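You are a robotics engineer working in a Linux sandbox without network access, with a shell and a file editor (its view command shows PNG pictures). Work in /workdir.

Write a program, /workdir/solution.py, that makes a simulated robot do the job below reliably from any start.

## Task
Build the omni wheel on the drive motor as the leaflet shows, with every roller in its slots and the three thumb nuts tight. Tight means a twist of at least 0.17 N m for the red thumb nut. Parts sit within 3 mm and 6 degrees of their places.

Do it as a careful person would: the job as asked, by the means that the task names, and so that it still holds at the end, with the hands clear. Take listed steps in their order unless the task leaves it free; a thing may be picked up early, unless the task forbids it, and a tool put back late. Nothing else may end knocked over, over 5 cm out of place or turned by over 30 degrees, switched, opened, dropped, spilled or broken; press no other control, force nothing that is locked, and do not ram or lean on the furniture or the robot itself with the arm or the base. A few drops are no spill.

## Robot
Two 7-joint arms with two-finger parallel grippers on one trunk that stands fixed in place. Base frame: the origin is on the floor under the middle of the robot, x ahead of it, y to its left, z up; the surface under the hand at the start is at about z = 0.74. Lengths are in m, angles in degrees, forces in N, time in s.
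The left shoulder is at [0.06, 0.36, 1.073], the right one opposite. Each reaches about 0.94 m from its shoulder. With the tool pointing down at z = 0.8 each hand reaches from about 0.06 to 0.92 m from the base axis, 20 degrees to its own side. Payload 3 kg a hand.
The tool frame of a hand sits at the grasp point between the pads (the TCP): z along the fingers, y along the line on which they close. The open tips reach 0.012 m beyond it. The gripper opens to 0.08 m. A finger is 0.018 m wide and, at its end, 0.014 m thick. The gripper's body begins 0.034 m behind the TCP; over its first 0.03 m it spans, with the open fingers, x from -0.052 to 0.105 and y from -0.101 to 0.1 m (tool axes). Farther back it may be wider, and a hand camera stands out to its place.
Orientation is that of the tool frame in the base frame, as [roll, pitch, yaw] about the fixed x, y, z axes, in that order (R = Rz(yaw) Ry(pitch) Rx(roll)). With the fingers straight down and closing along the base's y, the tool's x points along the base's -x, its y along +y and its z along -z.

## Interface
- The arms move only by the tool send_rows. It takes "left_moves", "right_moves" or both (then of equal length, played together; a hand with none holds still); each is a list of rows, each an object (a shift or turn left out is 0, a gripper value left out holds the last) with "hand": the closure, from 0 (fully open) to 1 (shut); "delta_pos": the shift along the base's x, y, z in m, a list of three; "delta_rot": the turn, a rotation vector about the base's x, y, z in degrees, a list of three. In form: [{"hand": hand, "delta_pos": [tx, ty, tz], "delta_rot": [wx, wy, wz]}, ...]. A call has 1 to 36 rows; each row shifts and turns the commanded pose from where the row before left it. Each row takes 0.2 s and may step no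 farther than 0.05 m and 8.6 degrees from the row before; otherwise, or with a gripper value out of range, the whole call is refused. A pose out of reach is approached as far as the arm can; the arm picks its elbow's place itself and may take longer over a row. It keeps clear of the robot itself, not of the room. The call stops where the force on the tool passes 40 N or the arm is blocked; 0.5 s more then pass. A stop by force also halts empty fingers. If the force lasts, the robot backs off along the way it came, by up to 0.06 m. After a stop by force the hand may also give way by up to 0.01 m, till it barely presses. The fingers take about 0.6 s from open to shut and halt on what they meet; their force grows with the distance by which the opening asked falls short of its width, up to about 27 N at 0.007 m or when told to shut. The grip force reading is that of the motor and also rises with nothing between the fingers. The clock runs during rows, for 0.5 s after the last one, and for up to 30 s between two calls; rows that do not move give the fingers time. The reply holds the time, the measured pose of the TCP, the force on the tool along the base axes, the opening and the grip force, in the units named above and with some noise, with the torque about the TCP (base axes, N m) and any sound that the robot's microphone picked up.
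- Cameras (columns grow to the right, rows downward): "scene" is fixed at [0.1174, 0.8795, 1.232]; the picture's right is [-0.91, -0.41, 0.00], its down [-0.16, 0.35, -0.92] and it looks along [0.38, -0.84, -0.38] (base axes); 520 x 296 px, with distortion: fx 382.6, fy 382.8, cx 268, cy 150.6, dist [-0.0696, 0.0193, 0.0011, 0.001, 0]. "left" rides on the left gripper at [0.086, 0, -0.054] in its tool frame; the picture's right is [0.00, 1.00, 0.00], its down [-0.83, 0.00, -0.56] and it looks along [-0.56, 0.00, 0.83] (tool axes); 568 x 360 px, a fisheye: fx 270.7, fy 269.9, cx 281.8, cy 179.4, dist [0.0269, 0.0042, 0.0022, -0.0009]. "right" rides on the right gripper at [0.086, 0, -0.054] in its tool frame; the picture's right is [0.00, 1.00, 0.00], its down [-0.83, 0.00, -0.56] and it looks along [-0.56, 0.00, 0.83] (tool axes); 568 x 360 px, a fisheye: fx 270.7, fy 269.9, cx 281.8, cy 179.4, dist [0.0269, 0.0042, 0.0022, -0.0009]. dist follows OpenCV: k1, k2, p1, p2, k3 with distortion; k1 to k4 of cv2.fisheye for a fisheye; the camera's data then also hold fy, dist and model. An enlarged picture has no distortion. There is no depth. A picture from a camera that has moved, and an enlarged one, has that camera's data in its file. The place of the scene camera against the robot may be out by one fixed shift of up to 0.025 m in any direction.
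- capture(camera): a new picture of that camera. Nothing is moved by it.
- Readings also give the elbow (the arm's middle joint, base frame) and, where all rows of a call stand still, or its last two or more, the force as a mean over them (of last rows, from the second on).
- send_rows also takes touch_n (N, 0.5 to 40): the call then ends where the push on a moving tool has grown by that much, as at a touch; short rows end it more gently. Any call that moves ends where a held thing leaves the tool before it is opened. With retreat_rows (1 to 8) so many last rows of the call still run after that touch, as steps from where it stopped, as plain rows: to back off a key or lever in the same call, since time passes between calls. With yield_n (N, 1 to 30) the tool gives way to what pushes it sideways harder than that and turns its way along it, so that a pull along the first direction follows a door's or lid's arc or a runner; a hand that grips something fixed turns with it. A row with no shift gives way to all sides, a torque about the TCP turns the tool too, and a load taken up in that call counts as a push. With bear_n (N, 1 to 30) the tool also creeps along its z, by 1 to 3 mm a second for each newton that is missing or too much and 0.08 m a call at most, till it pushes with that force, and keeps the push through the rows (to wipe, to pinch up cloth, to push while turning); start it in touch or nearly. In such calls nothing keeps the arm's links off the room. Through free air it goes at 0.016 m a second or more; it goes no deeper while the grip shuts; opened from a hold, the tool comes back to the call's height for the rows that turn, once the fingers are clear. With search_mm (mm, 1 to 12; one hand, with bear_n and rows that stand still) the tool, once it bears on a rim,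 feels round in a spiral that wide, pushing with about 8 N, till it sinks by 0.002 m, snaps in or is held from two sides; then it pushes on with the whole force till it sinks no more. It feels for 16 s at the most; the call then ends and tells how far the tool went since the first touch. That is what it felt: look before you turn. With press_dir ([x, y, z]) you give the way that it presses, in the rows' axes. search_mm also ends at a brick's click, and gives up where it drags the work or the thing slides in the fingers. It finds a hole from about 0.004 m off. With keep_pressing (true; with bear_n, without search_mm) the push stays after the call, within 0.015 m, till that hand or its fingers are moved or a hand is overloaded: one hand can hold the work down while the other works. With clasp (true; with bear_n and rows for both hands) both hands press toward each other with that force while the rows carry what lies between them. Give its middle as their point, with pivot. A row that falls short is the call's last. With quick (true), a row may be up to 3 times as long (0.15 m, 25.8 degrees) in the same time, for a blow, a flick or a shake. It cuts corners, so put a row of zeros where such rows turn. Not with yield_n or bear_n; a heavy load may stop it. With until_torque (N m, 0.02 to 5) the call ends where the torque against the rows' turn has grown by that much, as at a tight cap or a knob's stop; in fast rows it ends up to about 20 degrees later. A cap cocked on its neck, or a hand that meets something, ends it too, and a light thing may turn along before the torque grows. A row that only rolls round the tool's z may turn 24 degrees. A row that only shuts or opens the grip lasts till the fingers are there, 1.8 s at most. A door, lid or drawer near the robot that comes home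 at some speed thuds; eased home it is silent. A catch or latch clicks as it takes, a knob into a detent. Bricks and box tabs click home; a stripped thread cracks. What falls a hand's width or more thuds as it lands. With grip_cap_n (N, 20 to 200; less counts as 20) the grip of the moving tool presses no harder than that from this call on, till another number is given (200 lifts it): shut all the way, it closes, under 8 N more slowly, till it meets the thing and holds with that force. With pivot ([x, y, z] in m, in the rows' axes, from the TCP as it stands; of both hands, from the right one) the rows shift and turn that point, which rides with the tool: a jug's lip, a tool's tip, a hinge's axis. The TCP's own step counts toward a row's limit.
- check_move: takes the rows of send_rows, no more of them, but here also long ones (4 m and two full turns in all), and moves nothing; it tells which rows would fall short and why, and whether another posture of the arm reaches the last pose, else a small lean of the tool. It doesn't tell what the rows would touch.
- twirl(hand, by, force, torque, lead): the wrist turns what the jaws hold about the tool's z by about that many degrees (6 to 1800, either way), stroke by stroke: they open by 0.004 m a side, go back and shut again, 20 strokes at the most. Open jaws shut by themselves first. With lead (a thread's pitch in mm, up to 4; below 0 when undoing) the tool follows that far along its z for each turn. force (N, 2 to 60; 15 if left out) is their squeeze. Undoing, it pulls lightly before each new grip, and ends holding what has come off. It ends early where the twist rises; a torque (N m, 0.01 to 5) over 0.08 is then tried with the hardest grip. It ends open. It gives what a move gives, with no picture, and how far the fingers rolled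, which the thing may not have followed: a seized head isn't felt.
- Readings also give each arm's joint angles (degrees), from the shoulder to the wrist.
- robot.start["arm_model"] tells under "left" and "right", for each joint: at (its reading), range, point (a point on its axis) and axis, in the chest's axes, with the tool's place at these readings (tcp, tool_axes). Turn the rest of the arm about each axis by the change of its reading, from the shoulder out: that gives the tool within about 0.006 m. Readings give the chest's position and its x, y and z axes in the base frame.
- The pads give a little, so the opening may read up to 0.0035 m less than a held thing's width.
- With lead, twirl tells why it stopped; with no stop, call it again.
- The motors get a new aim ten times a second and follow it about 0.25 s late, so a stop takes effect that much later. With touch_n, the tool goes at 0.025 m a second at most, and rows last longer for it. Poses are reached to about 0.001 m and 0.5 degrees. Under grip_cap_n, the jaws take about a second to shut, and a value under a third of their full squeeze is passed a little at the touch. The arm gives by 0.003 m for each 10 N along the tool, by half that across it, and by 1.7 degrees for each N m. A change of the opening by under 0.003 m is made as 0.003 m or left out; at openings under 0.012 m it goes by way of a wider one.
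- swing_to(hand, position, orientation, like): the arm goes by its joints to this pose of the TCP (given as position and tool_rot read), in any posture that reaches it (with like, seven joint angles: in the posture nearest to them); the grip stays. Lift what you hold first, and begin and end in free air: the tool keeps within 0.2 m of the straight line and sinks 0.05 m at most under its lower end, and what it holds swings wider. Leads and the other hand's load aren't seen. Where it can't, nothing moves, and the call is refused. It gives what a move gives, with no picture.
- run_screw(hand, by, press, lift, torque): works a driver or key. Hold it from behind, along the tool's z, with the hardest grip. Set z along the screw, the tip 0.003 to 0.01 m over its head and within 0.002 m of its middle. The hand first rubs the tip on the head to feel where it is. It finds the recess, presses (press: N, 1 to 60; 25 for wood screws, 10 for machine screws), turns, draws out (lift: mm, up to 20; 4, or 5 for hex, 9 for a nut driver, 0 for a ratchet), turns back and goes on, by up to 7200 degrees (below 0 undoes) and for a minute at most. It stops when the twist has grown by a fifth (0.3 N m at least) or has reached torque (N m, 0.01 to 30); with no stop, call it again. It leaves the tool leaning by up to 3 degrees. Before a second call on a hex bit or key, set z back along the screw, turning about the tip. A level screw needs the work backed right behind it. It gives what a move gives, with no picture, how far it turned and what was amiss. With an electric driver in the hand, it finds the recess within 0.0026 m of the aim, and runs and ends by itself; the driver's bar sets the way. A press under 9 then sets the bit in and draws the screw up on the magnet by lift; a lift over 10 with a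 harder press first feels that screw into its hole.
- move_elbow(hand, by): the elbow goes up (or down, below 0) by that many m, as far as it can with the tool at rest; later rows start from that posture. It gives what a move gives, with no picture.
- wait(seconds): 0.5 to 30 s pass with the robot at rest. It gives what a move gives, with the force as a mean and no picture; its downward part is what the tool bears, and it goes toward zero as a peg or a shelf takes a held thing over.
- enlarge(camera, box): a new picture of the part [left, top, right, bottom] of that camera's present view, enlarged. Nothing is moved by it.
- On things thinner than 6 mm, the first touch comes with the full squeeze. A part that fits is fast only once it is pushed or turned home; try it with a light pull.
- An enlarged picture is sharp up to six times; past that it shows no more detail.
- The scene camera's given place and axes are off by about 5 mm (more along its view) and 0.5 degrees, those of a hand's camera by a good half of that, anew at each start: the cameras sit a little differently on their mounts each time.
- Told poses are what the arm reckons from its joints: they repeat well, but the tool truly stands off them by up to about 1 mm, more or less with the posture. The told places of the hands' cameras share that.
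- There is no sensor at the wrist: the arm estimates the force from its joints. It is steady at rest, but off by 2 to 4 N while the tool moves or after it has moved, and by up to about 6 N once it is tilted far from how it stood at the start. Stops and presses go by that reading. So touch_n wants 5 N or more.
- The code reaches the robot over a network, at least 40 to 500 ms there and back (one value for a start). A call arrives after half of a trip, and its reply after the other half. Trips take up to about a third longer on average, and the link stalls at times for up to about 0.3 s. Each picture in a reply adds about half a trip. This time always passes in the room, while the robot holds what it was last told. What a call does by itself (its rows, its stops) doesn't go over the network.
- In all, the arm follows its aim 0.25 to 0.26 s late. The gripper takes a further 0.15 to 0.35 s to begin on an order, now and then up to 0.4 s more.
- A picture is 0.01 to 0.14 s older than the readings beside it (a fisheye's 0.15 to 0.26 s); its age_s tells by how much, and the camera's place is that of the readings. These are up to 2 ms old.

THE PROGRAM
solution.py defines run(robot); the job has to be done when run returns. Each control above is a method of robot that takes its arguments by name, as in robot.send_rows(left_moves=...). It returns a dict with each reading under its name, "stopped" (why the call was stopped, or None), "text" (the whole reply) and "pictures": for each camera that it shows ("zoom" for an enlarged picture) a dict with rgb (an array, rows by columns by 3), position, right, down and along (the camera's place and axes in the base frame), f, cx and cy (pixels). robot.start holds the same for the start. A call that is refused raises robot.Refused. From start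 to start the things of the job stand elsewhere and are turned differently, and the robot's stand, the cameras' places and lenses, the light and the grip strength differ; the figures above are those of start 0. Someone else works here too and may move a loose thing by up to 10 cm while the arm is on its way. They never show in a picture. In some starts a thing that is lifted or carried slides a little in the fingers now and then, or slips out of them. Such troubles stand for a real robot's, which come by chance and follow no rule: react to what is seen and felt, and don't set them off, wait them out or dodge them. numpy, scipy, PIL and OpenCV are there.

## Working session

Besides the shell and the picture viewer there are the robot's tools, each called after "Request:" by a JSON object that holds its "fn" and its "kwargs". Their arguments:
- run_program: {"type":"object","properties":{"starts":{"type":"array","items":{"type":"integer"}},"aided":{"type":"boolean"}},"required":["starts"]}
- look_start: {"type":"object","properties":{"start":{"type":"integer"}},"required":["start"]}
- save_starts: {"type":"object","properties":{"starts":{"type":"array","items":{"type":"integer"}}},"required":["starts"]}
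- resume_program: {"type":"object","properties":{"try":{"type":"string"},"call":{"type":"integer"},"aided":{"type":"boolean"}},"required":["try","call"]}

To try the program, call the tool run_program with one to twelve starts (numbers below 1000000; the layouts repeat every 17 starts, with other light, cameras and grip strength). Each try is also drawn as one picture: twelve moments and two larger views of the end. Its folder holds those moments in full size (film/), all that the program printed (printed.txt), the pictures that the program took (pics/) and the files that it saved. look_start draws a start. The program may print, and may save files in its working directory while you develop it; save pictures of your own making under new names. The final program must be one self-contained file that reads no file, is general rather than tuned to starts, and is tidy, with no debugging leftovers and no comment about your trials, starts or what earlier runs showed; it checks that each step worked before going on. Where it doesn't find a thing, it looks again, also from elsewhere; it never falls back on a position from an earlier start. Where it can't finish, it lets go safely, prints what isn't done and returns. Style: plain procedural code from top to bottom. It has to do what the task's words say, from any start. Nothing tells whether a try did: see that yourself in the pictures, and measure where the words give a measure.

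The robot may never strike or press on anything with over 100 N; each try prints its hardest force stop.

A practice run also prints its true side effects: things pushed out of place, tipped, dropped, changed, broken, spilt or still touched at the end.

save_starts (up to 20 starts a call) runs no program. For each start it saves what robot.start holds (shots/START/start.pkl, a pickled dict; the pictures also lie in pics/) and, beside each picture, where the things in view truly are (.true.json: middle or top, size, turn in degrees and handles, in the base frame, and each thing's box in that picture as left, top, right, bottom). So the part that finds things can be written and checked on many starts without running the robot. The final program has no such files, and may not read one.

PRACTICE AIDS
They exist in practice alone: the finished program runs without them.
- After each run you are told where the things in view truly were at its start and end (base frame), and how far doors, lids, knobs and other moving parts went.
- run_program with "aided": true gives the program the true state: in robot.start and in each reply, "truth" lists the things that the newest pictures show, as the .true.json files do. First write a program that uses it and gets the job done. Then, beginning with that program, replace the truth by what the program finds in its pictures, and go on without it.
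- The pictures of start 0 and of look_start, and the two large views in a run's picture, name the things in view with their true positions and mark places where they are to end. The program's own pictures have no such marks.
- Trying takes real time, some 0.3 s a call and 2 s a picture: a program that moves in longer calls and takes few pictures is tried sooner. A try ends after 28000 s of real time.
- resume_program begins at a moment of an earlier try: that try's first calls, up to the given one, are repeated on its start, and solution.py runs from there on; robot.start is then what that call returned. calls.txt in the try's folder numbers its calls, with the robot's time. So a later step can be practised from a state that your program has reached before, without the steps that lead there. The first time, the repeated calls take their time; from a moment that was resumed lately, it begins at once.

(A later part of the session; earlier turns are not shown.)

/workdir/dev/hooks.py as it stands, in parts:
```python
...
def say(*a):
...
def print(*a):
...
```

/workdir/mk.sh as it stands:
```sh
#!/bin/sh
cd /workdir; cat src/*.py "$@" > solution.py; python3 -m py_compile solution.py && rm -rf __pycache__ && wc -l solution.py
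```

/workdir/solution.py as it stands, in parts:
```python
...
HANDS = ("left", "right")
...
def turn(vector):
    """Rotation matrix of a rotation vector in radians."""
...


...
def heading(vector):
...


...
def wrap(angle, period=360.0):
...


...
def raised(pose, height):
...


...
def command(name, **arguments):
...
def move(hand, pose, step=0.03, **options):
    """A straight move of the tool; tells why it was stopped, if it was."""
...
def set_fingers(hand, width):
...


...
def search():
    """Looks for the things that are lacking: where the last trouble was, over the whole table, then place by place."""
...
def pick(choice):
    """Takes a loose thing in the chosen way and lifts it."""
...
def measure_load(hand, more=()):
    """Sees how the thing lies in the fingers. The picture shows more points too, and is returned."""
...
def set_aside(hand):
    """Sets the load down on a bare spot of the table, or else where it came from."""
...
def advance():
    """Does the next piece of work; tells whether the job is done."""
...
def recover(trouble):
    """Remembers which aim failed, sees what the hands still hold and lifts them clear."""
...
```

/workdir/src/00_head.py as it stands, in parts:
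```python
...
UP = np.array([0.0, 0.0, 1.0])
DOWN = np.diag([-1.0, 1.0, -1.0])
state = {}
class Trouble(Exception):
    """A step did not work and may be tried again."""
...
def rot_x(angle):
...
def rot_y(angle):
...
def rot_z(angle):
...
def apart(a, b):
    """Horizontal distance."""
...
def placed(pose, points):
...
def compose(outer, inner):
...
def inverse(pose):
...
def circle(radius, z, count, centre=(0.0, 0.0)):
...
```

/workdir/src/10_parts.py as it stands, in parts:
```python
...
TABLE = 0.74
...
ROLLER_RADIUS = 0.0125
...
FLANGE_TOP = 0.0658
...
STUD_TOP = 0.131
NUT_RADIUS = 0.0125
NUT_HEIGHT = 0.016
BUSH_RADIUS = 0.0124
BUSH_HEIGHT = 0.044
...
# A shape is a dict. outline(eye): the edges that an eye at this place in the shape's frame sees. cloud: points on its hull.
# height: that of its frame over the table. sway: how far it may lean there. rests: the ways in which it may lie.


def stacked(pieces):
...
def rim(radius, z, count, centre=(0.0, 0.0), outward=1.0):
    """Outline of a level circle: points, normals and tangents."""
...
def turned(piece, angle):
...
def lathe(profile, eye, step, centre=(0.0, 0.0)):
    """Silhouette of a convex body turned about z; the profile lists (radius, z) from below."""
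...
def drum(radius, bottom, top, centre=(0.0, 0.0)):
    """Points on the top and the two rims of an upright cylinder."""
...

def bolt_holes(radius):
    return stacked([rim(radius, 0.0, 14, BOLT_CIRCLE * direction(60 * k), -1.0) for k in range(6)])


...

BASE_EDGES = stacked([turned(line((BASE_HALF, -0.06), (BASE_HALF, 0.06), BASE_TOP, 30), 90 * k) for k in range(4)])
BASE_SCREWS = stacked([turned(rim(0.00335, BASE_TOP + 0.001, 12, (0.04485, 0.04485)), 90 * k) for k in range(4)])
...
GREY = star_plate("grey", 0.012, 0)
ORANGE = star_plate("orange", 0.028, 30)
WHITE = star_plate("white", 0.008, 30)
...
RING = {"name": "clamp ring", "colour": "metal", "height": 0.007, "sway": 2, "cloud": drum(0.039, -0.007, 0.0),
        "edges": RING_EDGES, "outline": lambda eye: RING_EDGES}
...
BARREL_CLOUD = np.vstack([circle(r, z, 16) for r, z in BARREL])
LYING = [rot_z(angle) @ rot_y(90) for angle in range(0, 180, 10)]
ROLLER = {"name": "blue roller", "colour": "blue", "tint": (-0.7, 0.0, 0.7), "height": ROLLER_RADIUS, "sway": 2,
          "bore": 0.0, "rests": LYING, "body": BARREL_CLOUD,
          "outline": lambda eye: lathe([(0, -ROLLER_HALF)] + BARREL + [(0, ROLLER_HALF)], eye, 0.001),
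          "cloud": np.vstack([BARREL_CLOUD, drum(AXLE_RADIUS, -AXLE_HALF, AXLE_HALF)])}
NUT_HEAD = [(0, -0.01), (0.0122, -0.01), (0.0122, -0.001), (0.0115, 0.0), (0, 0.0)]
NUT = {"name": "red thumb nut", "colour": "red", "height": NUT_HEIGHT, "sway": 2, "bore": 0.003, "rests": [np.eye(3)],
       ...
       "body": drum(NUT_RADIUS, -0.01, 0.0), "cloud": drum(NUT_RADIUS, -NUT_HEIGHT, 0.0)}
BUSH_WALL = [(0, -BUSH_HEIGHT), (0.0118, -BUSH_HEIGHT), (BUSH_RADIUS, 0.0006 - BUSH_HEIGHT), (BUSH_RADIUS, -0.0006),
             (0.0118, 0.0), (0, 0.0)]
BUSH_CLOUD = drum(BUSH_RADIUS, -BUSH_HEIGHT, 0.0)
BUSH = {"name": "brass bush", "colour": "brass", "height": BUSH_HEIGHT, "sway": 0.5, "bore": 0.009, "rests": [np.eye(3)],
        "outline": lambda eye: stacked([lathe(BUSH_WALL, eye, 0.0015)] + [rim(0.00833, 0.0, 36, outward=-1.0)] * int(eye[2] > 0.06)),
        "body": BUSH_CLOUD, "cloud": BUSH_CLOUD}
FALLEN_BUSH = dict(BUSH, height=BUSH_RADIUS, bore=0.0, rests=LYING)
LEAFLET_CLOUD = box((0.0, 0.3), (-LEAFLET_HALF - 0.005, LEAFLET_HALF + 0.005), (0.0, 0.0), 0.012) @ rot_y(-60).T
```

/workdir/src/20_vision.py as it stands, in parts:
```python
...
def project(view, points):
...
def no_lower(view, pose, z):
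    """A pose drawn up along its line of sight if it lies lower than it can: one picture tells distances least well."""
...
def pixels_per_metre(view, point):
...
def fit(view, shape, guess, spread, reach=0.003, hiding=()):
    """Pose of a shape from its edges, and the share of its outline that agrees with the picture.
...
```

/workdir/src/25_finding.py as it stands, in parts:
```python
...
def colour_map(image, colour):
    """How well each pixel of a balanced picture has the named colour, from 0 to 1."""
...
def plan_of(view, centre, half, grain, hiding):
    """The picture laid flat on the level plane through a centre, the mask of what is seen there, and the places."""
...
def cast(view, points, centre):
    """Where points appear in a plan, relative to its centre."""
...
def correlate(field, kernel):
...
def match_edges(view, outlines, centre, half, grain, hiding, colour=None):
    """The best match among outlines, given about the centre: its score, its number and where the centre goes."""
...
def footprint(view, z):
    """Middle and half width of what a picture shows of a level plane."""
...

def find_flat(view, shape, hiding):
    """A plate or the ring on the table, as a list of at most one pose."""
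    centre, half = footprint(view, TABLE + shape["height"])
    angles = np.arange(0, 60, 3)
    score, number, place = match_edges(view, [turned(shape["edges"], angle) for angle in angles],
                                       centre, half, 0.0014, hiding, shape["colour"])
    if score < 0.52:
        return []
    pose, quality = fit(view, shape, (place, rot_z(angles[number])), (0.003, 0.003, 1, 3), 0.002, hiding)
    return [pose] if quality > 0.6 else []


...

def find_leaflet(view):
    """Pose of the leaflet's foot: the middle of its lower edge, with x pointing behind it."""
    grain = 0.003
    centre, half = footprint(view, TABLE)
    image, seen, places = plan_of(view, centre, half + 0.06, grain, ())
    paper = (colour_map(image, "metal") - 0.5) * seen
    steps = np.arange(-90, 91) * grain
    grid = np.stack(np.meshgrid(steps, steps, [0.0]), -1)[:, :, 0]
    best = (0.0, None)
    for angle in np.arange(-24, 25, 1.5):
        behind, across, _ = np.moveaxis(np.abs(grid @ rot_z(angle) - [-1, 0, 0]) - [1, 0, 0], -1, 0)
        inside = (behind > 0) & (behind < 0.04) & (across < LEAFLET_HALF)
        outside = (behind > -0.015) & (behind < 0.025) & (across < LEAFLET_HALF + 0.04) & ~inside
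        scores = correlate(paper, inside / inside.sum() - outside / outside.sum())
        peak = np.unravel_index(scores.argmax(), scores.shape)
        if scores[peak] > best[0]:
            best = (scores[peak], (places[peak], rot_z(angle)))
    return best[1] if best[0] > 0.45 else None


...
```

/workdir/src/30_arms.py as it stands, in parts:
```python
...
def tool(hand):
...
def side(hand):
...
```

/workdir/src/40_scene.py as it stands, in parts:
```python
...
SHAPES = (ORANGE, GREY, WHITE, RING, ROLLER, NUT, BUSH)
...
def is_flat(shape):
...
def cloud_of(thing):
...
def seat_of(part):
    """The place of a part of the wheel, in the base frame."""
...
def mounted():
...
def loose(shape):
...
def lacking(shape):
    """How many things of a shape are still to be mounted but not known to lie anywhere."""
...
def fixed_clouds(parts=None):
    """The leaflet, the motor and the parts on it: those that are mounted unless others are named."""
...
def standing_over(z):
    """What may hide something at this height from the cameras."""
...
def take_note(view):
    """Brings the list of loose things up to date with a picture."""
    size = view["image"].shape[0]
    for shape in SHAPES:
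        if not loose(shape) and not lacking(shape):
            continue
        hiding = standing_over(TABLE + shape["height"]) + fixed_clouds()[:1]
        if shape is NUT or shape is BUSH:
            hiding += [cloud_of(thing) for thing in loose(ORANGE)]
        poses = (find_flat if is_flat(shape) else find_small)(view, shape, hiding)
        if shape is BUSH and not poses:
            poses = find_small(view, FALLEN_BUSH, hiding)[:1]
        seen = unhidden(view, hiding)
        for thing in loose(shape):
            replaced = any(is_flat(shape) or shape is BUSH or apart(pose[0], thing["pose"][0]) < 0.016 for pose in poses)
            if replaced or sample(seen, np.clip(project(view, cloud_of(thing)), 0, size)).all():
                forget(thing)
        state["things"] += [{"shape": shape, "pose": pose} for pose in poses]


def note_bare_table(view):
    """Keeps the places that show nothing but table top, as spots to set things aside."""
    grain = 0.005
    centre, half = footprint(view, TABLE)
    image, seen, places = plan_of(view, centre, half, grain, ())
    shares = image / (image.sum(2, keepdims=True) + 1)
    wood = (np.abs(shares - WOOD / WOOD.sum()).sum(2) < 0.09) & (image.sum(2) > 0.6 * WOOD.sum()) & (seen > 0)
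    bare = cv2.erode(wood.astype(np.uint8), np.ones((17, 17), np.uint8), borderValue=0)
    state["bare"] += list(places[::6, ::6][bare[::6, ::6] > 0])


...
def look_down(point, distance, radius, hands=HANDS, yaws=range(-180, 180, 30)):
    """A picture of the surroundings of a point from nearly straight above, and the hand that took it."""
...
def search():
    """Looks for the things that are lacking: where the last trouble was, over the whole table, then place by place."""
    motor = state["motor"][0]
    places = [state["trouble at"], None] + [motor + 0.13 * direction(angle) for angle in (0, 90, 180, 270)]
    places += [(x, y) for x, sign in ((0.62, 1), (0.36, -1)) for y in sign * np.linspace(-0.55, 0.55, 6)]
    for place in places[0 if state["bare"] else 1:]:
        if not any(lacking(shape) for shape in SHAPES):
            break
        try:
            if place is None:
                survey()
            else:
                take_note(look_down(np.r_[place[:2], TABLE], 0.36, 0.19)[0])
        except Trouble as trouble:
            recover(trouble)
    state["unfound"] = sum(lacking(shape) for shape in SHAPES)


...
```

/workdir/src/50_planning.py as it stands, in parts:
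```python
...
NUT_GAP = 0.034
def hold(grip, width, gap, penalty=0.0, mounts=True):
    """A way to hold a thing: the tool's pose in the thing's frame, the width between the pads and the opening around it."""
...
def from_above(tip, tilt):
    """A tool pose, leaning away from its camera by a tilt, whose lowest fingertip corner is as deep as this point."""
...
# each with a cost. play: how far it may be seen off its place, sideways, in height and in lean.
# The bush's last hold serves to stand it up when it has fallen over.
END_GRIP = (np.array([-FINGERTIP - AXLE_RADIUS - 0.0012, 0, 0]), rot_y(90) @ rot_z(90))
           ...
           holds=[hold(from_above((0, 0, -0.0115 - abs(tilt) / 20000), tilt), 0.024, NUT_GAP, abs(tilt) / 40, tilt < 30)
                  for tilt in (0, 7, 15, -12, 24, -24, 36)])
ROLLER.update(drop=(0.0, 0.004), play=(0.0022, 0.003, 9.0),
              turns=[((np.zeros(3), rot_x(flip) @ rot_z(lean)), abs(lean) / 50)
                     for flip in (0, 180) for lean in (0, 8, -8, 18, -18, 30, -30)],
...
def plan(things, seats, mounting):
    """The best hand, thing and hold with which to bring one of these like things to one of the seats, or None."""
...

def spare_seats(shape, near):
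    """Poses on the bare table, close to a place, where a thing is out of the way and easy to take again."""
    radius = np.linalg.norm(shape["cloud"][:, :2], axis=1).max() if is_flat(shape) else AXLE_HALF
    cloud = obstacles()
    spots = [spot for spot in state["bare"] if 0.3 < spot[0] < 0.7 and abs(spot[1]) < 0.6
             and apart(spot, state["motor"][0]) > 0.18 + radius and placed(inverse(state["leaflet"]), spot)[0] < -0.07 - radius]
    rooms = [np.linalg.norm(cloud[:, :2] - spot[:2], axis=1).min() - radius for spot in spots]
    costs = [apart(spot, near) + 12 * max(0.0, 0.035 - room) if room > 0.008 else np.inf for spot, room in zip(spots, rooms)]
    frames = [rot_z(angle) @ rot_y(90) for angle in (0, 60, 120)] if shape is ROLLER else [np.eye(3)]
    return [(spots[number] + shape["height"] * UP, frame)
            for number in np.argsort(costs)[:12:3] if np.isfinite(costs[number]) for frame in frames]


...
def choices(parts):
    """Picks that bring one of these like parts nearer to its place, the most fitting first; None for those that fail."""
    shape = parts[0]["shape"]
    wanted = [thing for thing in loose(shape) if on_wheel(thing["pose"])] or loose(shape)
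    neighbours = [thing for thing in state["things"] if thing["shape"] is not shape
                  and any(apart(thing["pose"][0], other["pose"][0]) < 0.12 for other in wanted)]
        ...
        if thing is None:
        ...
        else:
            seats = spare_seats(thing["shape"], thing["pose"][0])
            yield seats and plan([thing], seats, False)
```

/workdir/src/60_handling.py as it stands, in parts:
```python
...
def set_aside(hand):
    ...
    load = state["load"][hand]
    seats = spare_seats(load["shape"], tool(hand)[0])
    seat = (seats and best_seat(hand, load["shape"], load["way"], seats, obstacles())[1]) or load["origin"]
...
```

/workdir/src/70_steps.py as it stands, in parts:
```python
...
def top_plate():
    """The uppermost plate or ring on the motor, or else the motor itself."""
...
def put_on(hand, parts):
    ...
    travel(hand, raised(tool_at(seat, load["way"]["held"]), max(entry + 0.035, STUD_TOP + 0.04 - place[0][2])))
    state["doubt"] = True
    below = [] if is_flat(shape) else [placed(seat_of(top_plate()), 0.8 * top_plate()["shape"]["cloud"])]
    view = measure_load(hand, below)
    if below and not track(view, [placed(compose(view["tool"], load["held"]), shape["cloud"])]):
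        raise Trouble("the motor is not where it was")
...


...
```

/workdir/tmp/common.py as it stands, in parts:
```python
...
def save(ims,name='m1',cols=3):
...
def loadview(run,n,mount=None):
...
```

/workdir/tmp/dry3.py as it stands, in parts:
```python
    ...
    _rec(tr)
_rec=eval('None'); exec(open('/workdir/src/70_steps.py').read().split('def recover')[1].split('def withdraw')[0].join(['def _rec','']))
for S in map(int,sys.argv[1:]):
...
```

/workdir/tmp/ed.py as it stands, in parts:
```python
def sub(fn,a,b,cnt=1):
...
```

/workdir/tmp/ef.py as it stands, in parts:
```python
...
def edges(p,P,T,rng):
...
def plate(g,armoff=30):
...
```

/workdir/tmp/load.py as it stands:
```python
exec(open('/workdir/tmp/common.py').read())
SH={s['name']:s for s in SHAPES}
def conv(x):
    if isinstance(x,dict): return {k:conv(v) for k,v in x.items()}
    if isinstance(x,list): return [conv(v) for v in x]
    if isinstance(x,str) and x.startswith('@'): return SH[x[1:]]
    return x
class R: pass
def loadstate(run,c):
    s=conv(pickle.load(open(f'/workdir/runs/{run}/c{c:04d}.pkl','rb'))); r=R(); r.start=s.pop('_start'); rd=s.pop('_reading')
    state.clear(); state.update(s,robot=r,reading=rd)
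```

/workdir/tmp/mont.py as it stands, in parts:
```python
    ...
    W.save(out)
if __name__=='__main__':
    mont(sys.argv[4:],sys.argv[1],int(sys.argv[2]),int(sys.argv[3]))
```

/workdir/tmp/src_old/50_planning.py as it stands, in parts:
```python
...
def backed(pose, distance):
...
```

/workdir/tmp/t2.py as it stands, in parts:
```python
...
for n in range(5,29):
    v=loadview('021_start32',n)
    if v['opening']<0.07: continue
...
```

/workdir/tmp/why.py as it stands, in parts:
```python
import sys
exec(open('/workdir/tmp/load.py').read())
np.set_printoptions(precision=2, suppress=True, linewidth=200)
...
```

View /workdir/tmp/m1.png

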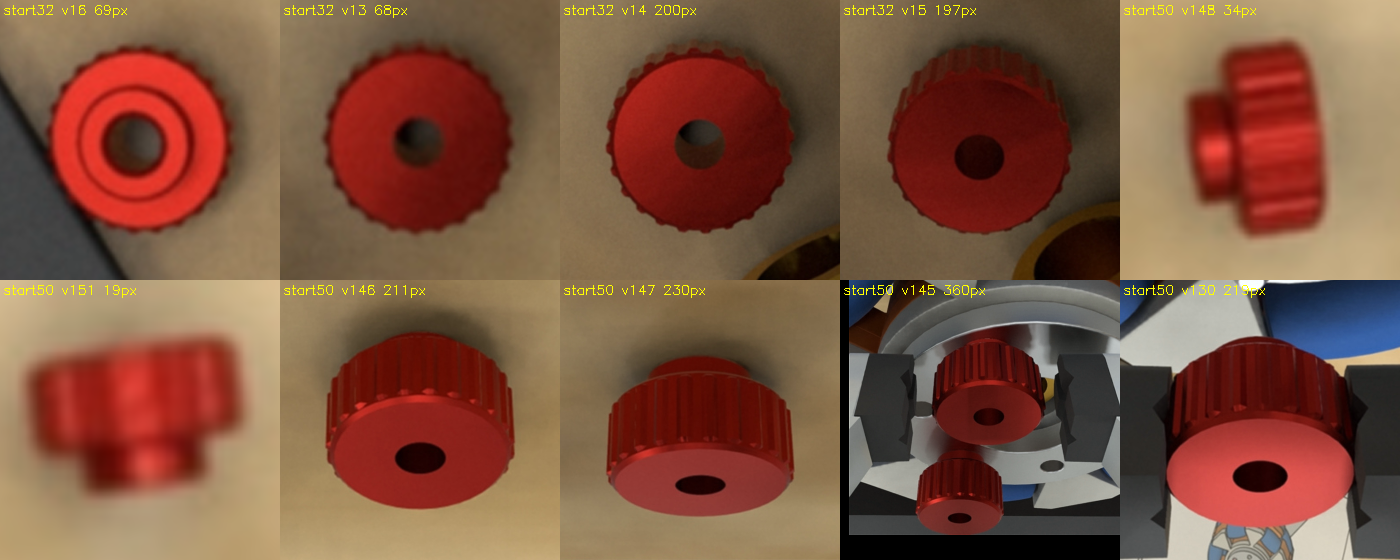

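```bash
cd /workdir && cp -r src src_v1 && cat tmp/ed.py && cat > tmp/e1.py <<'EOF'
exec(open('/workdir/tmp/ed.py').read())
P='src/10_parts.py'
sub(P,'''# height: that of its frame over the table. sway: how far it may lean there. rests: the ways in which it may lie.
''','''# height: that of its frame over the table. sway: how far it may lean there. rests: the ways in which it may lie, the
# usual one first, each as the height of its frame and the turns that it may have.
''')
sub(P,'''def bolt_holes(radius):''','''def tipped(lean, period=360):
    return [rot_z(angle) @ rot_y(lean) for angle in range(0, period, 10)]


def bolt_holes(radius):''')
sub(P,'''BASE_EDGES = stacked(''','''def nut_outline(eye):
    """The nut's frame lies in its top face. Seen from near above, that face's rim is clearer than the knurled side."""
    far = np.linalg.norm(eye)
    if eye[2] > 0.25 * far:
        return stacked([rim(0.0115, 0.0, 60) if far < 0.165 else lathe(NUT_HEAD, eye, 0.001), rim(0.00335, 0.0, 24, outward=-1.0)])
    bore = [rim(0.0042, -NUT_HEIGHT, 24, outward=-1.0)] * int(eye[2] < -0.4 * far)
    return stacked([lathe(NUT_HEAD, eye, 0.001), lathe(NUT_BOSS, eye, 0.001)] + bore)


BASE_EDGES = stacked(''')
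sub(P,'''LYING = [rot_z(angle) @ rot_y(90) for angle in range(0, 180, 10)]
''','')
sub(P,'''"bore": 0.0, "rests": LYING, "body": BARREL_CLOUD,''','''"rests": [(ROLLER_RADIUS, tipped(90, 180))], "body": BARREL_CLOUD,''')
s=open(P).read(); a=s.index('NUT = {'); b=s.index('BUSH_WALL =')
s=s[:a]+'''NUT_BOSS = [(0, -NUT_HEIGHT), (0.0066, -NUT_HEIGHT), (0.007, 0.0004 - NUT_HEIGHT), (0.007, -0.0105)]
NUT = {"name": "red thumb nut", "colour": "red", "height": NUT_HEIGHT, "sway": 2, "bore": 0.003, "outline": nut_outline,
       "rests": [(NUT_HEIGHT, [np.eye(3)]), (0.0158, tipped(49)), (0.0122, tipped(90)), (0.0, [rot_x(180)])],
       "body": np.vstack([drum(NUT_RADIUS, -0.01, 0.0), circle(0.006, -NUT_HEIGHT, 12)]),
       "cloud": drum(NUT_RADIUS, -NUT_HEIGHT, 0.0)}
'''+s[b:]
open(P,'w').write(s)
sub(P,'''"sway": 0.5, "bore": 0.009, "rests": [np.eye(3)],
''','''"sway": 0.5, "bore": 0.009,
        "rests": [(BUSH_HEIGHT, [np.eye(3)]), (BUSH_RADIUS, tipped(90, 180))],
''')
sub(P,'''FALLEN_BUSH = dict(BUSH, height=BUSH_RADIUS, bore=0.0, rests=LYING)
''','')

P='src/25_finding.py'
s=open(P).read(); a=s.index('def find_flat'); b=s.index('def find_leaflet')
s=s[:a]+'''def find_flat(view, shape, floor, half, hiding):
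    """A plate or the ring that lies level on a floor, given by its middle and half width: a list of (quality, pose)."""
    centre, angles = floor + shape["height"] * UP, np.arange(0, 60, 3)
    score, number, place = match_edges(view, [turned(shape["edges"], angle) for angle in angles],
                                       centre, half, 0.0014, hiding, shape["colour"])
    if score < 0.52:
        return []
    pose, quality = fit(view, shape, (place, rot_z(angles[number])), (0.003, 0.003, 1, 3), 0.002, hiding)
    return [(quality, no_lower(view, pose, centre[2]))] if quality > 0.6 else []


def find_small(view, shape, floor, half, hiding, rest=0):
    """All rollers, nuts or bushes that rest on a floor in one of their ways, by their colour and then their edges."""
    grain, reach = 0.001, 48
    centre, frames = floor + shape["rests"][rest][0] * UP, shape["rests"][rest][1]
    image, seen, places = plan_of(view, centre, half, grain, hiding)
    tinted = colour_map(image, shape["colour"]) * seen
    count, labels, stats, _ = cv2.connectedComponentsWithStats((tinted > 0.5).astype(np.uint8))
    found = []
    for left, top, width, height, area in stats[1:]:
        if area < 60 or max(width, height) > 150:
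            continue
        window = np.s_[max(0, top - 12):top + height + 12, max(0, left - 12):left + width + 12]
        middle = places[top + height // 2, left + width // 2]
        bodies = np.zeros((len(frames), 2 * reach + 1, 2 * reach + 1), np.uint8)
        for body, frame in zip(bodies, frames):
            flat = cast(view, placed((middle, frame), shape["body"]), middle)
            cv2.fillConvexPoly(body, cv2.convexHull(np.round(flat / grain + reach).astype(np.int32)), 1)
        bands = [cv2.dilate(body, np.ones((7, 7), np.uint8)) - body for body in bodies]
        if len(frames) == 1:
            cv2.circle(bodies[0], (reach, reach), round(shape["bore"] / grain), 0, -1)
        remainder = tinted[window].copy()
        for _ in range(4):
            scores = np.array([correlate(remainder, body / body.sum() - 0.6 * band / band.sum())
                               for body, band in zip(bodies, bands)])
            number, row, column = np.unravel_index(scores.argmax(), scores.shape)
            if scores[number, row, column] < 0.33:
                break
            guess = (places[window][row, column], frames[number])
            taken = cv2.warpAffine(bodies[number], np.float32([[1, 0, column - reach], [0, 1, row - reach]]), remainder.shape[::-1])
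            remainder[taken > 0] = 0
            pose, quality = fit(view, shape, guess, (0.003, 0.002, 0.3, 8), 0.003, hiding)
            if quality > 0.74 and all(apart(pose[0], other[0]) > 0.015 for _, other in found):
                found.append((quality, no_lower(view, pose, centre[2])))
    return found


'''+s[b:]
open(P,'w').write(s)

P='src/40_scene.py'
sub(P,'''        poses = (find_flat if is_flat(shape) else find_small)(view, shape, hiding)
        if shape is BUSH and not poses:
            poses = find_small(view, FALLEN_BUSH, hiding)[:1]
''','''        poses = [pose for _, pose in (find_flat if is_flat(shape) else find_small)(view, shape, *footprint(view, TABLE), hiding)]
''')
sub(P,'''def note_bare_table(view):''','''def note_fallen(view):
    """Looks in a picture for lacking things that have tipped over or have come to lie on something."""
    plates = [thing["pose"][0] for thing in state["things"] if is_flat(thing["shape"])] + [seat_of(top_plate())[0]]
    floors = [footprint(view, TABLE)] + [(np.r_[plate[:2], plate[2] if plate[2] > TABLE else TABLE + FLANGE_TOP], 0.1) for plate in plates]
    for shape in filter(lacking, SHAPES):
        known = [cloud_of(thing) for thing in loose(shape)] + [placed(state["motor"], cloud_of(part)) for part in mounted() if part["shape"] is shape]
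        found = []
        for floor, half in floors:
            hiding = standing_over(floor[2] + shape["height"] + 0.012) + fixed_clouds()[:1] + known
            if is_flat(shape):
                found += find_flat(view, shape, floor, half, hiding)
            else:
                for rest in range(len(shape["rests"])):
                    found += find_small(view, shape, floor, half, hiding, rest)
        if found:
            state["things"].append({"shape": shape, "pose": max(found, key=lambda result: result[0])[1]})


def note_bare_table(view):''')
sub(P,'''places = [state["trouble at"], None] + [''','''places = [state["trouble at"], None, motor] + [''')
sub(P,'''                take_note(look_down(np.r_[place[:2], TABLE], 0.36, 0.19)[0])
''','''                view = look_down(np.r_[place[:2], TABLE], 0.36, 0.19)[0]
                take_note(view)
                note_fallen(view)
''')

P='src/50_planning.py'
sub(P,'''# The bush's last hold serves to stand it up when it has fallen over.''','''# The bush's last hold serves to stand it up when it has fallen over. The nut's last ones take it when it lies on its
# rim, and lay it on its rim when it is upside down.''')
sub(P,'''                  for tilt in (0, 7, 15, -12, 24, -24, 36)])''','''                  for tilt in (0, 7, 15, -12, 24, -24, 36)]
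           + [hold(backed((-0.005 * UP, rot_y(tilt) @ DOWN), 0.007), 0.024, NUT_GAP, 1.5) for tilt in (62, 72, 84)]
           + [hold(compose((np.zeros(3), rot_x(180)), from_above((-0.0045, 0, 0.0015), 50)), 0.024, NUT_GAP, 2.5, False)])''')
sub(P,'''def spare_seats(shape, near):
    """Poses on the bare table, close to a place, where a thing is out of the way and easy to take again."""''','''def spare_seats(shape, pose):
    """Poses on the bare table, close to where a thing lay, in which it is out of the way and easy to take again."""''')
sub(P,'apart(spot, near) +','apart(spot, pose[0]) +')
sub(P,'''    frames = [rot_z(angle) @ rot_y(90) for angle in (0, 60, 120)] if shape is ROLLER else [np.eye(3)]
    return [(spots[number] + shape["height"] * UP, frame)
            for number in np.argsort(costs)[:12:3] if np.isfinite(costs[number]) for frame in frames]''','''    height, frames = shape["height"], tipped(90, 180)[::6] if shape is ROLLER else [np.eye(3)]
    if shape is NUT and pose[1][2, 2] < -0.8:
        height, frames = NUT_RADIUS, tipped(98)[::4]
    return [(spots[number] + height * UP, frame)
            for number in np.argsort(costs)[:12:3] if np.isfinite(costs[number]) for frame in frames]''')
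sub(P,'spare_seats(thing["shape"], thing["pose"][0])','spare_seats(thing["shape"], thing["pose"])')
sub('src/60_handling.py','spare_seats(load["shape"], tool(hand)[0])','spare_seats(load["shape"], load["origin"])')
sub('src/70_steps.py','''        state["doubt"] = True
        raise Trouble("no %s was found''','''        state["doubt"] = True
        for thing in loose(shape)[:3]:
            take_note(look_down(thing["pose"][0], 0.3, 0.15)[0])
        raise Trouble("no %s was found''')
EOF
python3 tmp/e1.py && cat > tmp/t1.py <<'EOF'
exec(open('/workdir/tmp/load.py').read())
import time
def vstate(run,n):
    v=loadview(run,n); cs=sorted(glob.glob(f'/workdir/runs/{run}/c*.pkl')); loadstate(run,int(cs[-1][-8:-4])) if cs else None
    bare=state.get('bare',[]); state.update(conv(v['state'])); state['bare']=bare; return v
if __name__=='__main__':
  for run,n in (('023_start50',148),('023_start50',151),('021_start32',16),('021_start32',5),('023_start34',101),('023_start34',103),('023_start34',105)):
    v=vstate(run,n); take_note(v); k=len(state['things']); t=time.time()
    print(run,n,'lacking',[s['name'] for s in SHAPES if lacking(s)])
    if lacking(NUT):
        for rest in range(4): print('   rest',rest,[(round(q,2),p[0]*1000) for q,p in find_small(v,NUT,*footprint(v,TABLE),[],rest)])
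    note_fallen(v)
    for th in state['things'][k:]: print('  ->',th['shape']['name'],th['pose'][0]*1000,th['pose'][1][:,2],'%.1fs'%(time.time()-t))
    for th in state['things'][k:]:
        parts=[p for p in state['parts'] if p['shape'] is th['shape'] and not p['on']]; t=time.time()
        c=plan([th],[seat_of(p) for p in parts],True); m=True
        if not c: m=False; seats=spare_seats(th['shape'],th['pose']); c=seats and plan([th],seats,False)
        print('     plan', m, c and (c['hand'],round(c['cost'],2),[w is c['way'] for w in th['shape']['holds']].index(True)),'%.1fs'%(time.time()-t))
EOF
python3 tmp/t1.py
```

```text
def sub(fn,a,b,cnt=1):
    s=open('/workdir/src/'+fn).read(); assert s.count(a)==cnt,(fn,a,s.count(a)); open('/workdir/src/'+fn,'w').write(s.replace(a,b))
(0, 0, 0) 0.15476190476190477 [ 3.07 -0.43 -4.73]
(0.007, 0, 0.003) 0.9611650485436893 [ 6.49 -0.35  3.44]
(-0.007, 0, 0.003) 0.18 [-9.46  3.92  0.16]
(0, 0, 0.007) 0.9611650485436893 [ 6.48 -0.35  3.44]
0.0125 019_start17 [([581.0, -163.0, 756.0], np.float64(0.94)), ([282.0, -124.0, 756.0], np.float64(0.98)), ([525.0, -24.0, 756.0], np.float64(0.98)), ([581.0, -163.0, 756.0], np.float64(1.0)), ([281.0, -124.0, 756.0], np.float64(1.0)), ([524.0, -23.0, 756.0], np.float64(0.98))]
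0.0125 019_start20 [([657.0, -249.0, 756.0], np.float64(0.98)), ([577.0, 10.0, 756.0], np.float64(0.93)), ([594.0, -382.0, 756.0], np.float64(1.0)), ([657.0, -248.0, 756.0], np.float64(1.0)), ([577.0, 11.0, 756.0], np.float64(1.0))]
0.0125 019_start22 [([579.0, -181.0, 756.0], np.float64(1.0)), ([561.0, -52.0, 756.0], np.float64(0.98)), ([450.0, -405.0, 757.0], np.float64(1.0)), ([581.0, -181.0, 756.0], np.float64(1.0)), ([562.0, -53.0, 756.0], np.float64(1.0))]
0.0125 019_start26 [([312.0, -198.0, 756.0], np.float64(1.0)), ([397.0, 49.0, 756.0], np.float64(0.98)), ([358.0, -302.0, 756.0], np.float64(1.0)), ([311.0, -199.0, 756.0], np.float64(1.0))]
0.0122 019_start17 [([581.0, -163.0, 756.0], np.float64(0.92)), ([282.0, -124.0, 756.0], np.float64(0.96)), ([525.0, -24.0, 756.0], np.float64(0.97)), ([581.0, -163.0, 756.0], np.float64(1.0)), ([281.0, -124.0, 756.0], np.float64(1.0)), ([524.0, -23.0, 756.0], np.float64(0.97))]
0.0122 019_start20 [([657.0, -249.0, 756.0], np.float64(0.96)), ([577.0, 10.0, 756.0], np.float64(0.92)), ([594.0, -382.0, 756.0], np.float64(1.0)), ([657.0, -248.0, 756.0], np.float64(1.0)), ([577.0, 11.0, 756.0], np.float64(1.0))]
0.0122 019_start22 [([579.0, -180.0, 756.0], np.float64(1.0)), ([561.0, -52.0, 756.0], np.float64(0.99)), ([451.0, -405.0, 757.0], np.float64(0.97)), ([581.0, -181.0, 756.0], np.float64(1.0)), ([562.0, -53.0, 757.0], np.float64(1.0))]
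0.0122 019_start26 [([312.0, -198.0, 756.0], np.float64(1.0)), ([397.0, 49.0, 756.0], np.float64(0.97)), ([358.0, -302.0, 756.0], np.float64(1.0)), ([311.0, -199.0, 756.0], np.float64(1.0))]Traceback (most recent call last):
  File "/workdir/tmp/e1.py", line 3, in <module>
    sub(P,'''# height: that of its frame over the table. sway: how far it may lean there. rests: the ways in which it may lie.
    ~~~^^^^^^^^^^^^^^^^^^^^^^^^^^^^^^^^^^^^^^^^^^^^^^^^^^^^^^^^^^^^^^^^^^^^^^^^^^^^^^^^^^^^^^^^^^^^^^^^^^^^^^^^^^^^^^^^^^^^^^^
    ''','''# height: that of its frame over the table. sway: how far it may lean there. rests: the ways in which it may lie, the
    ^^^^^^^^^^^^^^^^^^^^^^^^^^^^^^^^^^^^^^^^^^^^^^^^^^^^^^^^^^^^^^^^^^^^^^^^^^^^^^^^^^^^^^^^^^^^^^^^^^^^^^^^^^^^^^^^^^^^^^^^^^^^
    # usual one first, each as the height of its frame and the turns that it may have.
    ^^^^^^^^^^^^^^^^^^^^^^^^^^^^^^^^^^^^^^^^^^^^^^^^^^^^^^^^^^^^^^^^^^^^^^^^^^^^^^^^^^
    ''')
    ^^^^
  File "<string>", line 2, in sub
FileNotFoundError: [Errno 2] No such file or directory: '/workdir/src/src/10_parts.py'
```

```bash
cd /workdir && echo "import os; os.chdir('/workdir/src')" >> tmp/ed.py && sed -i "s#'src/#'#g" tmp/e1.py && python3 tmp/e1.py; cat > tmp/vs.py <<'EOF'
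exec(open('/workdir/tmp/load.py').read())
import time
def vstate(run,n):
    v=loadview(run,n); cs=sorted(glob.glob(f'/workdir/runs/{run}/c*.pkl')); loadstate(run,int(cs[-1][-8:-4])) if cs else None
    bare=state.get('bare',[]); state.update(conv(v['state'])); state['bare']=bare; return v
EOF
cat > tmp/t1.py <<'EOF'
exec(open('/workdir/tmp/vs.py').read())
for run,n in (('023_start50',148),('023_start50',151),('021_start32',16),('021_start32',5),('023_start34',101),('023_start34',103),('023_start34',105)):
    v=vstate(run,n)
    if not state['bare']: state['bare']=[np.array([x,y,TABLE]) for x in np.arange(0.3,0.6,0.03) for y in np.arange(-0.5,0.5,0.03)]
    take_note(v); k=len(state['things']); t=time.time()
    print(run,n,'lacking',[s['name'] for s in SHAPES if lacking(s)])
    if lacking(NUT):
        for rest in range(4): print('   rest',rest,[(round(q,2),p[0]*1000) for q,p in find_small(v,NUT,*footprint(v,TABLE),[],rest)])
    note_fallen(v)
    for th in state['things'][k:]: print('  ->',th['shape']['name'],th['pose'][0]*1000,th['pose'][1][:,2],'%.1fs'%(time.time()-t))
    for th in state['things'][k:]:
        parts=[p for p in state['parts'] if p['shape'] is th['shape'] and not p['on']]; t=time.time()
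        c=plan([th],[seat_of(p) for p in parts],True); m=True
        if not c: m=False; seats=spare_seats(th['shape'],th['pose']); c=seats and plan([th],seats,False)
        print('     plan', m, c and (c['hand'],round(c['cost'],2),[w is c['way'] for w in th['shape']['holds']].index(True)),'%.1fs'%(time.time()-t))
EOF
python3 tmp/t1.py
```

```text
023_start50 148 lacking ['red thumb nut']
   rest 0 []
   rest 1 []
   rest 2 [(np.float64(0.95), array([ 418.06, -315.67,  752.48]))]
   rest 3 []
  -> red thumb nut [ 418.06 -315.67  752.48] [-0.99 -0.13 -0.01] 1.5s
     plan True ('right', np.float64(4.22), 9) 1.2s
023_start50 151 lacking []
021_start32 16 lacking ['red thumb nut', 'brass bush']
   rest 0 [(np.float64(1.0), array([376.01, -81.69, 758.15]))]
   rest 1 []
   rest 2 []
   rest 3 [(np.float64(0.75), array([ 396.36, -211.98,  740.  ]))]
  -> red thumb nut [ 396.36 -211.98  740.  ] [-0. -0. -1.] 3.6s
  -> brass bush [ 368.54 -138.    752.4 ] [ 0.16  0.99 -0.  ] 3.6s
     plan False ('right', np.float64(4.97), 10) 14.6s
     plan False ('right', np.float64(6.96), 5) 4.6s
021_start32 5 lacking ['brass bush']
  -> brass bush [ 368.08 -138.46  752.4 ] [0.15 0.99 0.01] 1.0s
     plan False ('right', np.float64(6.97), 5) 5.2s
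023_start34 101 lacking ['clamp ring']
  -> clamp ring [390.23 -98.79 861.96] [0.01 0.   1.  ] 0.8s
     plan True ('right', np.float64(1.25), 4) 0.9s
023_start34 103 lacking ['clamp ring']
  -> clamp ring [ 389.68 -100.2   861.7 ] [-0.  0.  1.] 1.3s
     plan True ('right', np.float64(1.32), 4) 0.9s
023_start34 105 lacking ['clamp ring']
```

```bash
cd /workdir && cat > tmp/t2.py <<'EOF'
exec(open('/workdir/tmp/vs.py').read())
def zoomed(v,shape,pose,size=420,margin=0.75):
    pts=shape['outline'](placed(inverse(pose),v['pose'][0]))[0]; px=project(v,placed(pose,pts)); c=(px.min(0)+px.max(0))/2; h=np.ptp(px,axis=0).max()*margin; s=size/(2*h)
    im=cv2.warpAffine(v['rgb'],np.float32([[s,0,size/2-s*c[0]],[0,s,size/2-s*c[1]]]),(size,size),flags=cv2.INTER_CUBIC)
    for q in (px-c)*s+size/2: cv2.circle(im,tuple(np.round(q*16).astype(int).tolist()),20,(0,255,255),-1,cv2.LINE_AA,4)
    return im
if len(sys.argv)<2:
  ims=[]
  for run,n,rest in (('023_start50',148,2),('021_start32',16,3)):
    v=vstate(run,n)
    for q,p in find_small(v,NUT,*footprint(v,TABLE),[],rest): ims.append(zoomed(v,NUT,p)); print(q, pixels_per_metre(v,p[0]))
  save(ims,'m1',2)
EOF
python3 tmp/t2.py
```

```text
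0.9523809523809523 1368.8447020887809
0.7467532467532467 2644.887882371343
```

View /workdir/tmp/m1.png

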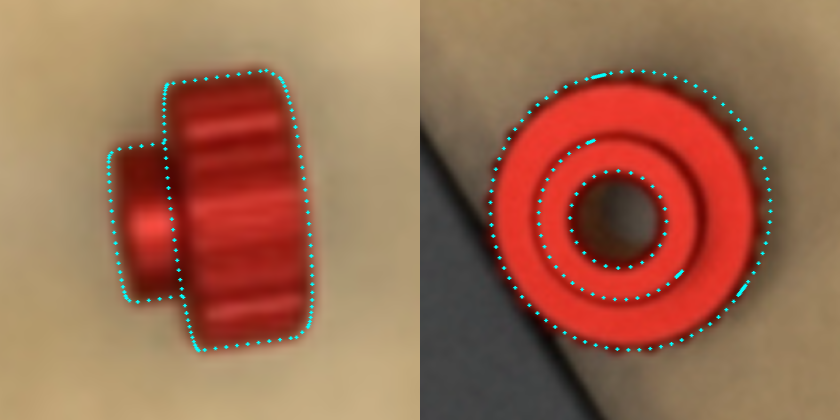

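```bash
cd /workdir && cat > dev/drop2.py <<'EOF'


def _truth(name):
    for t in state['reading'].get('truth') or []:
        if isinstance(t, dict) and name in str(t.get('name')): say('   TRUTH', {k: v for k, v in t.items() if 'box' not in k})
def _drop(rng, thing, target=None, tumble=0):
    shape = thing['shape']
    c = plan([thing], [seat_of(p) for p in state['parts'] if p['shape'] is shape][:1], True)
    if not c: say('no plan', shape['name']); return
    pick(c); hand = c['hand']; load = state['load'][hand]
    p = compose(tool(hand), load['held'])[0]
    end = np.r_[state['motor'][0][:2], TABLE + STUD_TOP + 0.05 + shape['height']]
    share = rng.uniform(0.3, 1.0) if is_flat(shape) else rng.uniform(0.05, 0.4)
    goal = p + share * (end - p) if target is None else np.r_[target[:2], p[2]]
    move(hand, (tool(hand)[0] + max(0.0, end[2] - 0.02 - p[2]) * is_flat(shape) * UP, turn(np.radians(tumble) * tool(hand)[1][:, 1]) @ tool(hand)[1]))
    shift = (goal - p) * [1, 1, 0]; n = max(3, int(np.ceil(np.linalg.norm(shift) / 0.025)))
    rows = [{'delta_pos': (shift / n).tolist()} for _ in range(n)]
    rows[-3]['hand'] = 0.0
    command('send_rows', **{hand + '_moves': rows}); set_fingers(hand, 0.08); state['load'][hand] = None
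    move(hand, raised(tool(hand), 0.05))
    v, _ = look_down(np.r_[goal[:2], TABLE], 0.36, 0.19, (hand,))
    say('DROPPED', shape['name'], 'v%d' % v['n'], goal * 1000)
    take_note(v); k = len(state['things']); note_fallen(v)
    for t in state['things'][k:]: say('FALLEN', t['shape']['name'], t['pose'][0] * 1000, 'lean %.0f' % np.degrees(np.arccos(t['pose'][1][2, 2])))
    if lacking(shape):
        say('NOTFOUND', shape['name'])
        look_down(np.r_[goal[:2], TABLE], 0.26, 0.15, (hand,), [y for y in range(-180, 180, 30) if abs(wrap(y - heading(-v['tool'][1][:, 0]))) > 50])
        command('capture', camera=hand); _truth(shape['name'])
def _tidy():
    for _ in range(2):
        for thing in loose(NUT):
            if thing['pose'][1][2, 2] < 0.9 and not thing.get('done'):
                thing['done'] = True
                c = plan([thing], [seat_of(state['parts'][-1])], True)
                if not c:
                    seats = spare_seats(NUT, thing['pose']); c = seats and plan([thing], seats, False)
                if not c: say('NOPLAN for fallen nut'); continue
                pick(c); hand = c['hand']
                if c['tries']:
                    measure_load(hand); state['load'][hand]['tries'] = -1
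                set_aside(hand)
                t = loose(NUT)[-1]; t['done'] = bool(c['tries'])
                say('TIDIED', t['pose'][0] * 1000, 'lean %.0f' % np.degrees(np.arccos(t['pose'][1][2, 2])))
def build():
    while len(state['calibrated']) < 2:
        try: advance()
        except Trouble as t: recover(t)
    search()
    rng = np.random.default_rng(int(state['motor'][0][0] * 1e6))
    jobs = [(NUT, k) for k in range(3)] + [(ROLLER, 0), (RING, 0), (WHITE, 0), (GREY, 0)]
    nuts = [t['pose'][0] for t in loose(NUT)]
    for shape, k in jobs:
        try:
            if not loose(shape): continue
            thing = min(loose(shape), key=lambda t: apart(t['pose'][0], nuts[min(k, len(nuts) - 1)]))
            plates = loose(ORANGE) + loose(GREY)
            _drop(rng, thing, plates[rng.integers(len(plates))]['pose'][0] + np.r_[rng.uniform(-0.04, 0.04, 2), 0] if shape is ROLLER else None, rng.uniform(-35, 35) * (shape is NUT))
            if shape is NUT: _tidy()
        except Trouble as t:
            recover(t)
            for hand in HANDS:
                if state['load'][hand]:
                    try: set_aside(hand)
                    except Trouble as t: recover(t)
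    return True
EOF
python3 - <<'EOF'
exec(open('/workdir/tmp/ed.py').read())
sub('10_parts.py','NUT_HEAD = [(0, -0.01), (0.0122, -0.01), (0.0122, -0.001), (0.0115, 0.0), (0, 0.0)]','NUT_HEAD = [(0, -0.01), (0.0116, -0.01), (0.0122, -0.009), (0.0122, -0.001), (0.0115, 0.0), (0, 0.0)]')
EOF
./mk.sh dev/hooks.py dev/drop2.py && python3 -c "import ast;ast.parse(open('solution.py').read())"
```

```text
1905 solution.py
```

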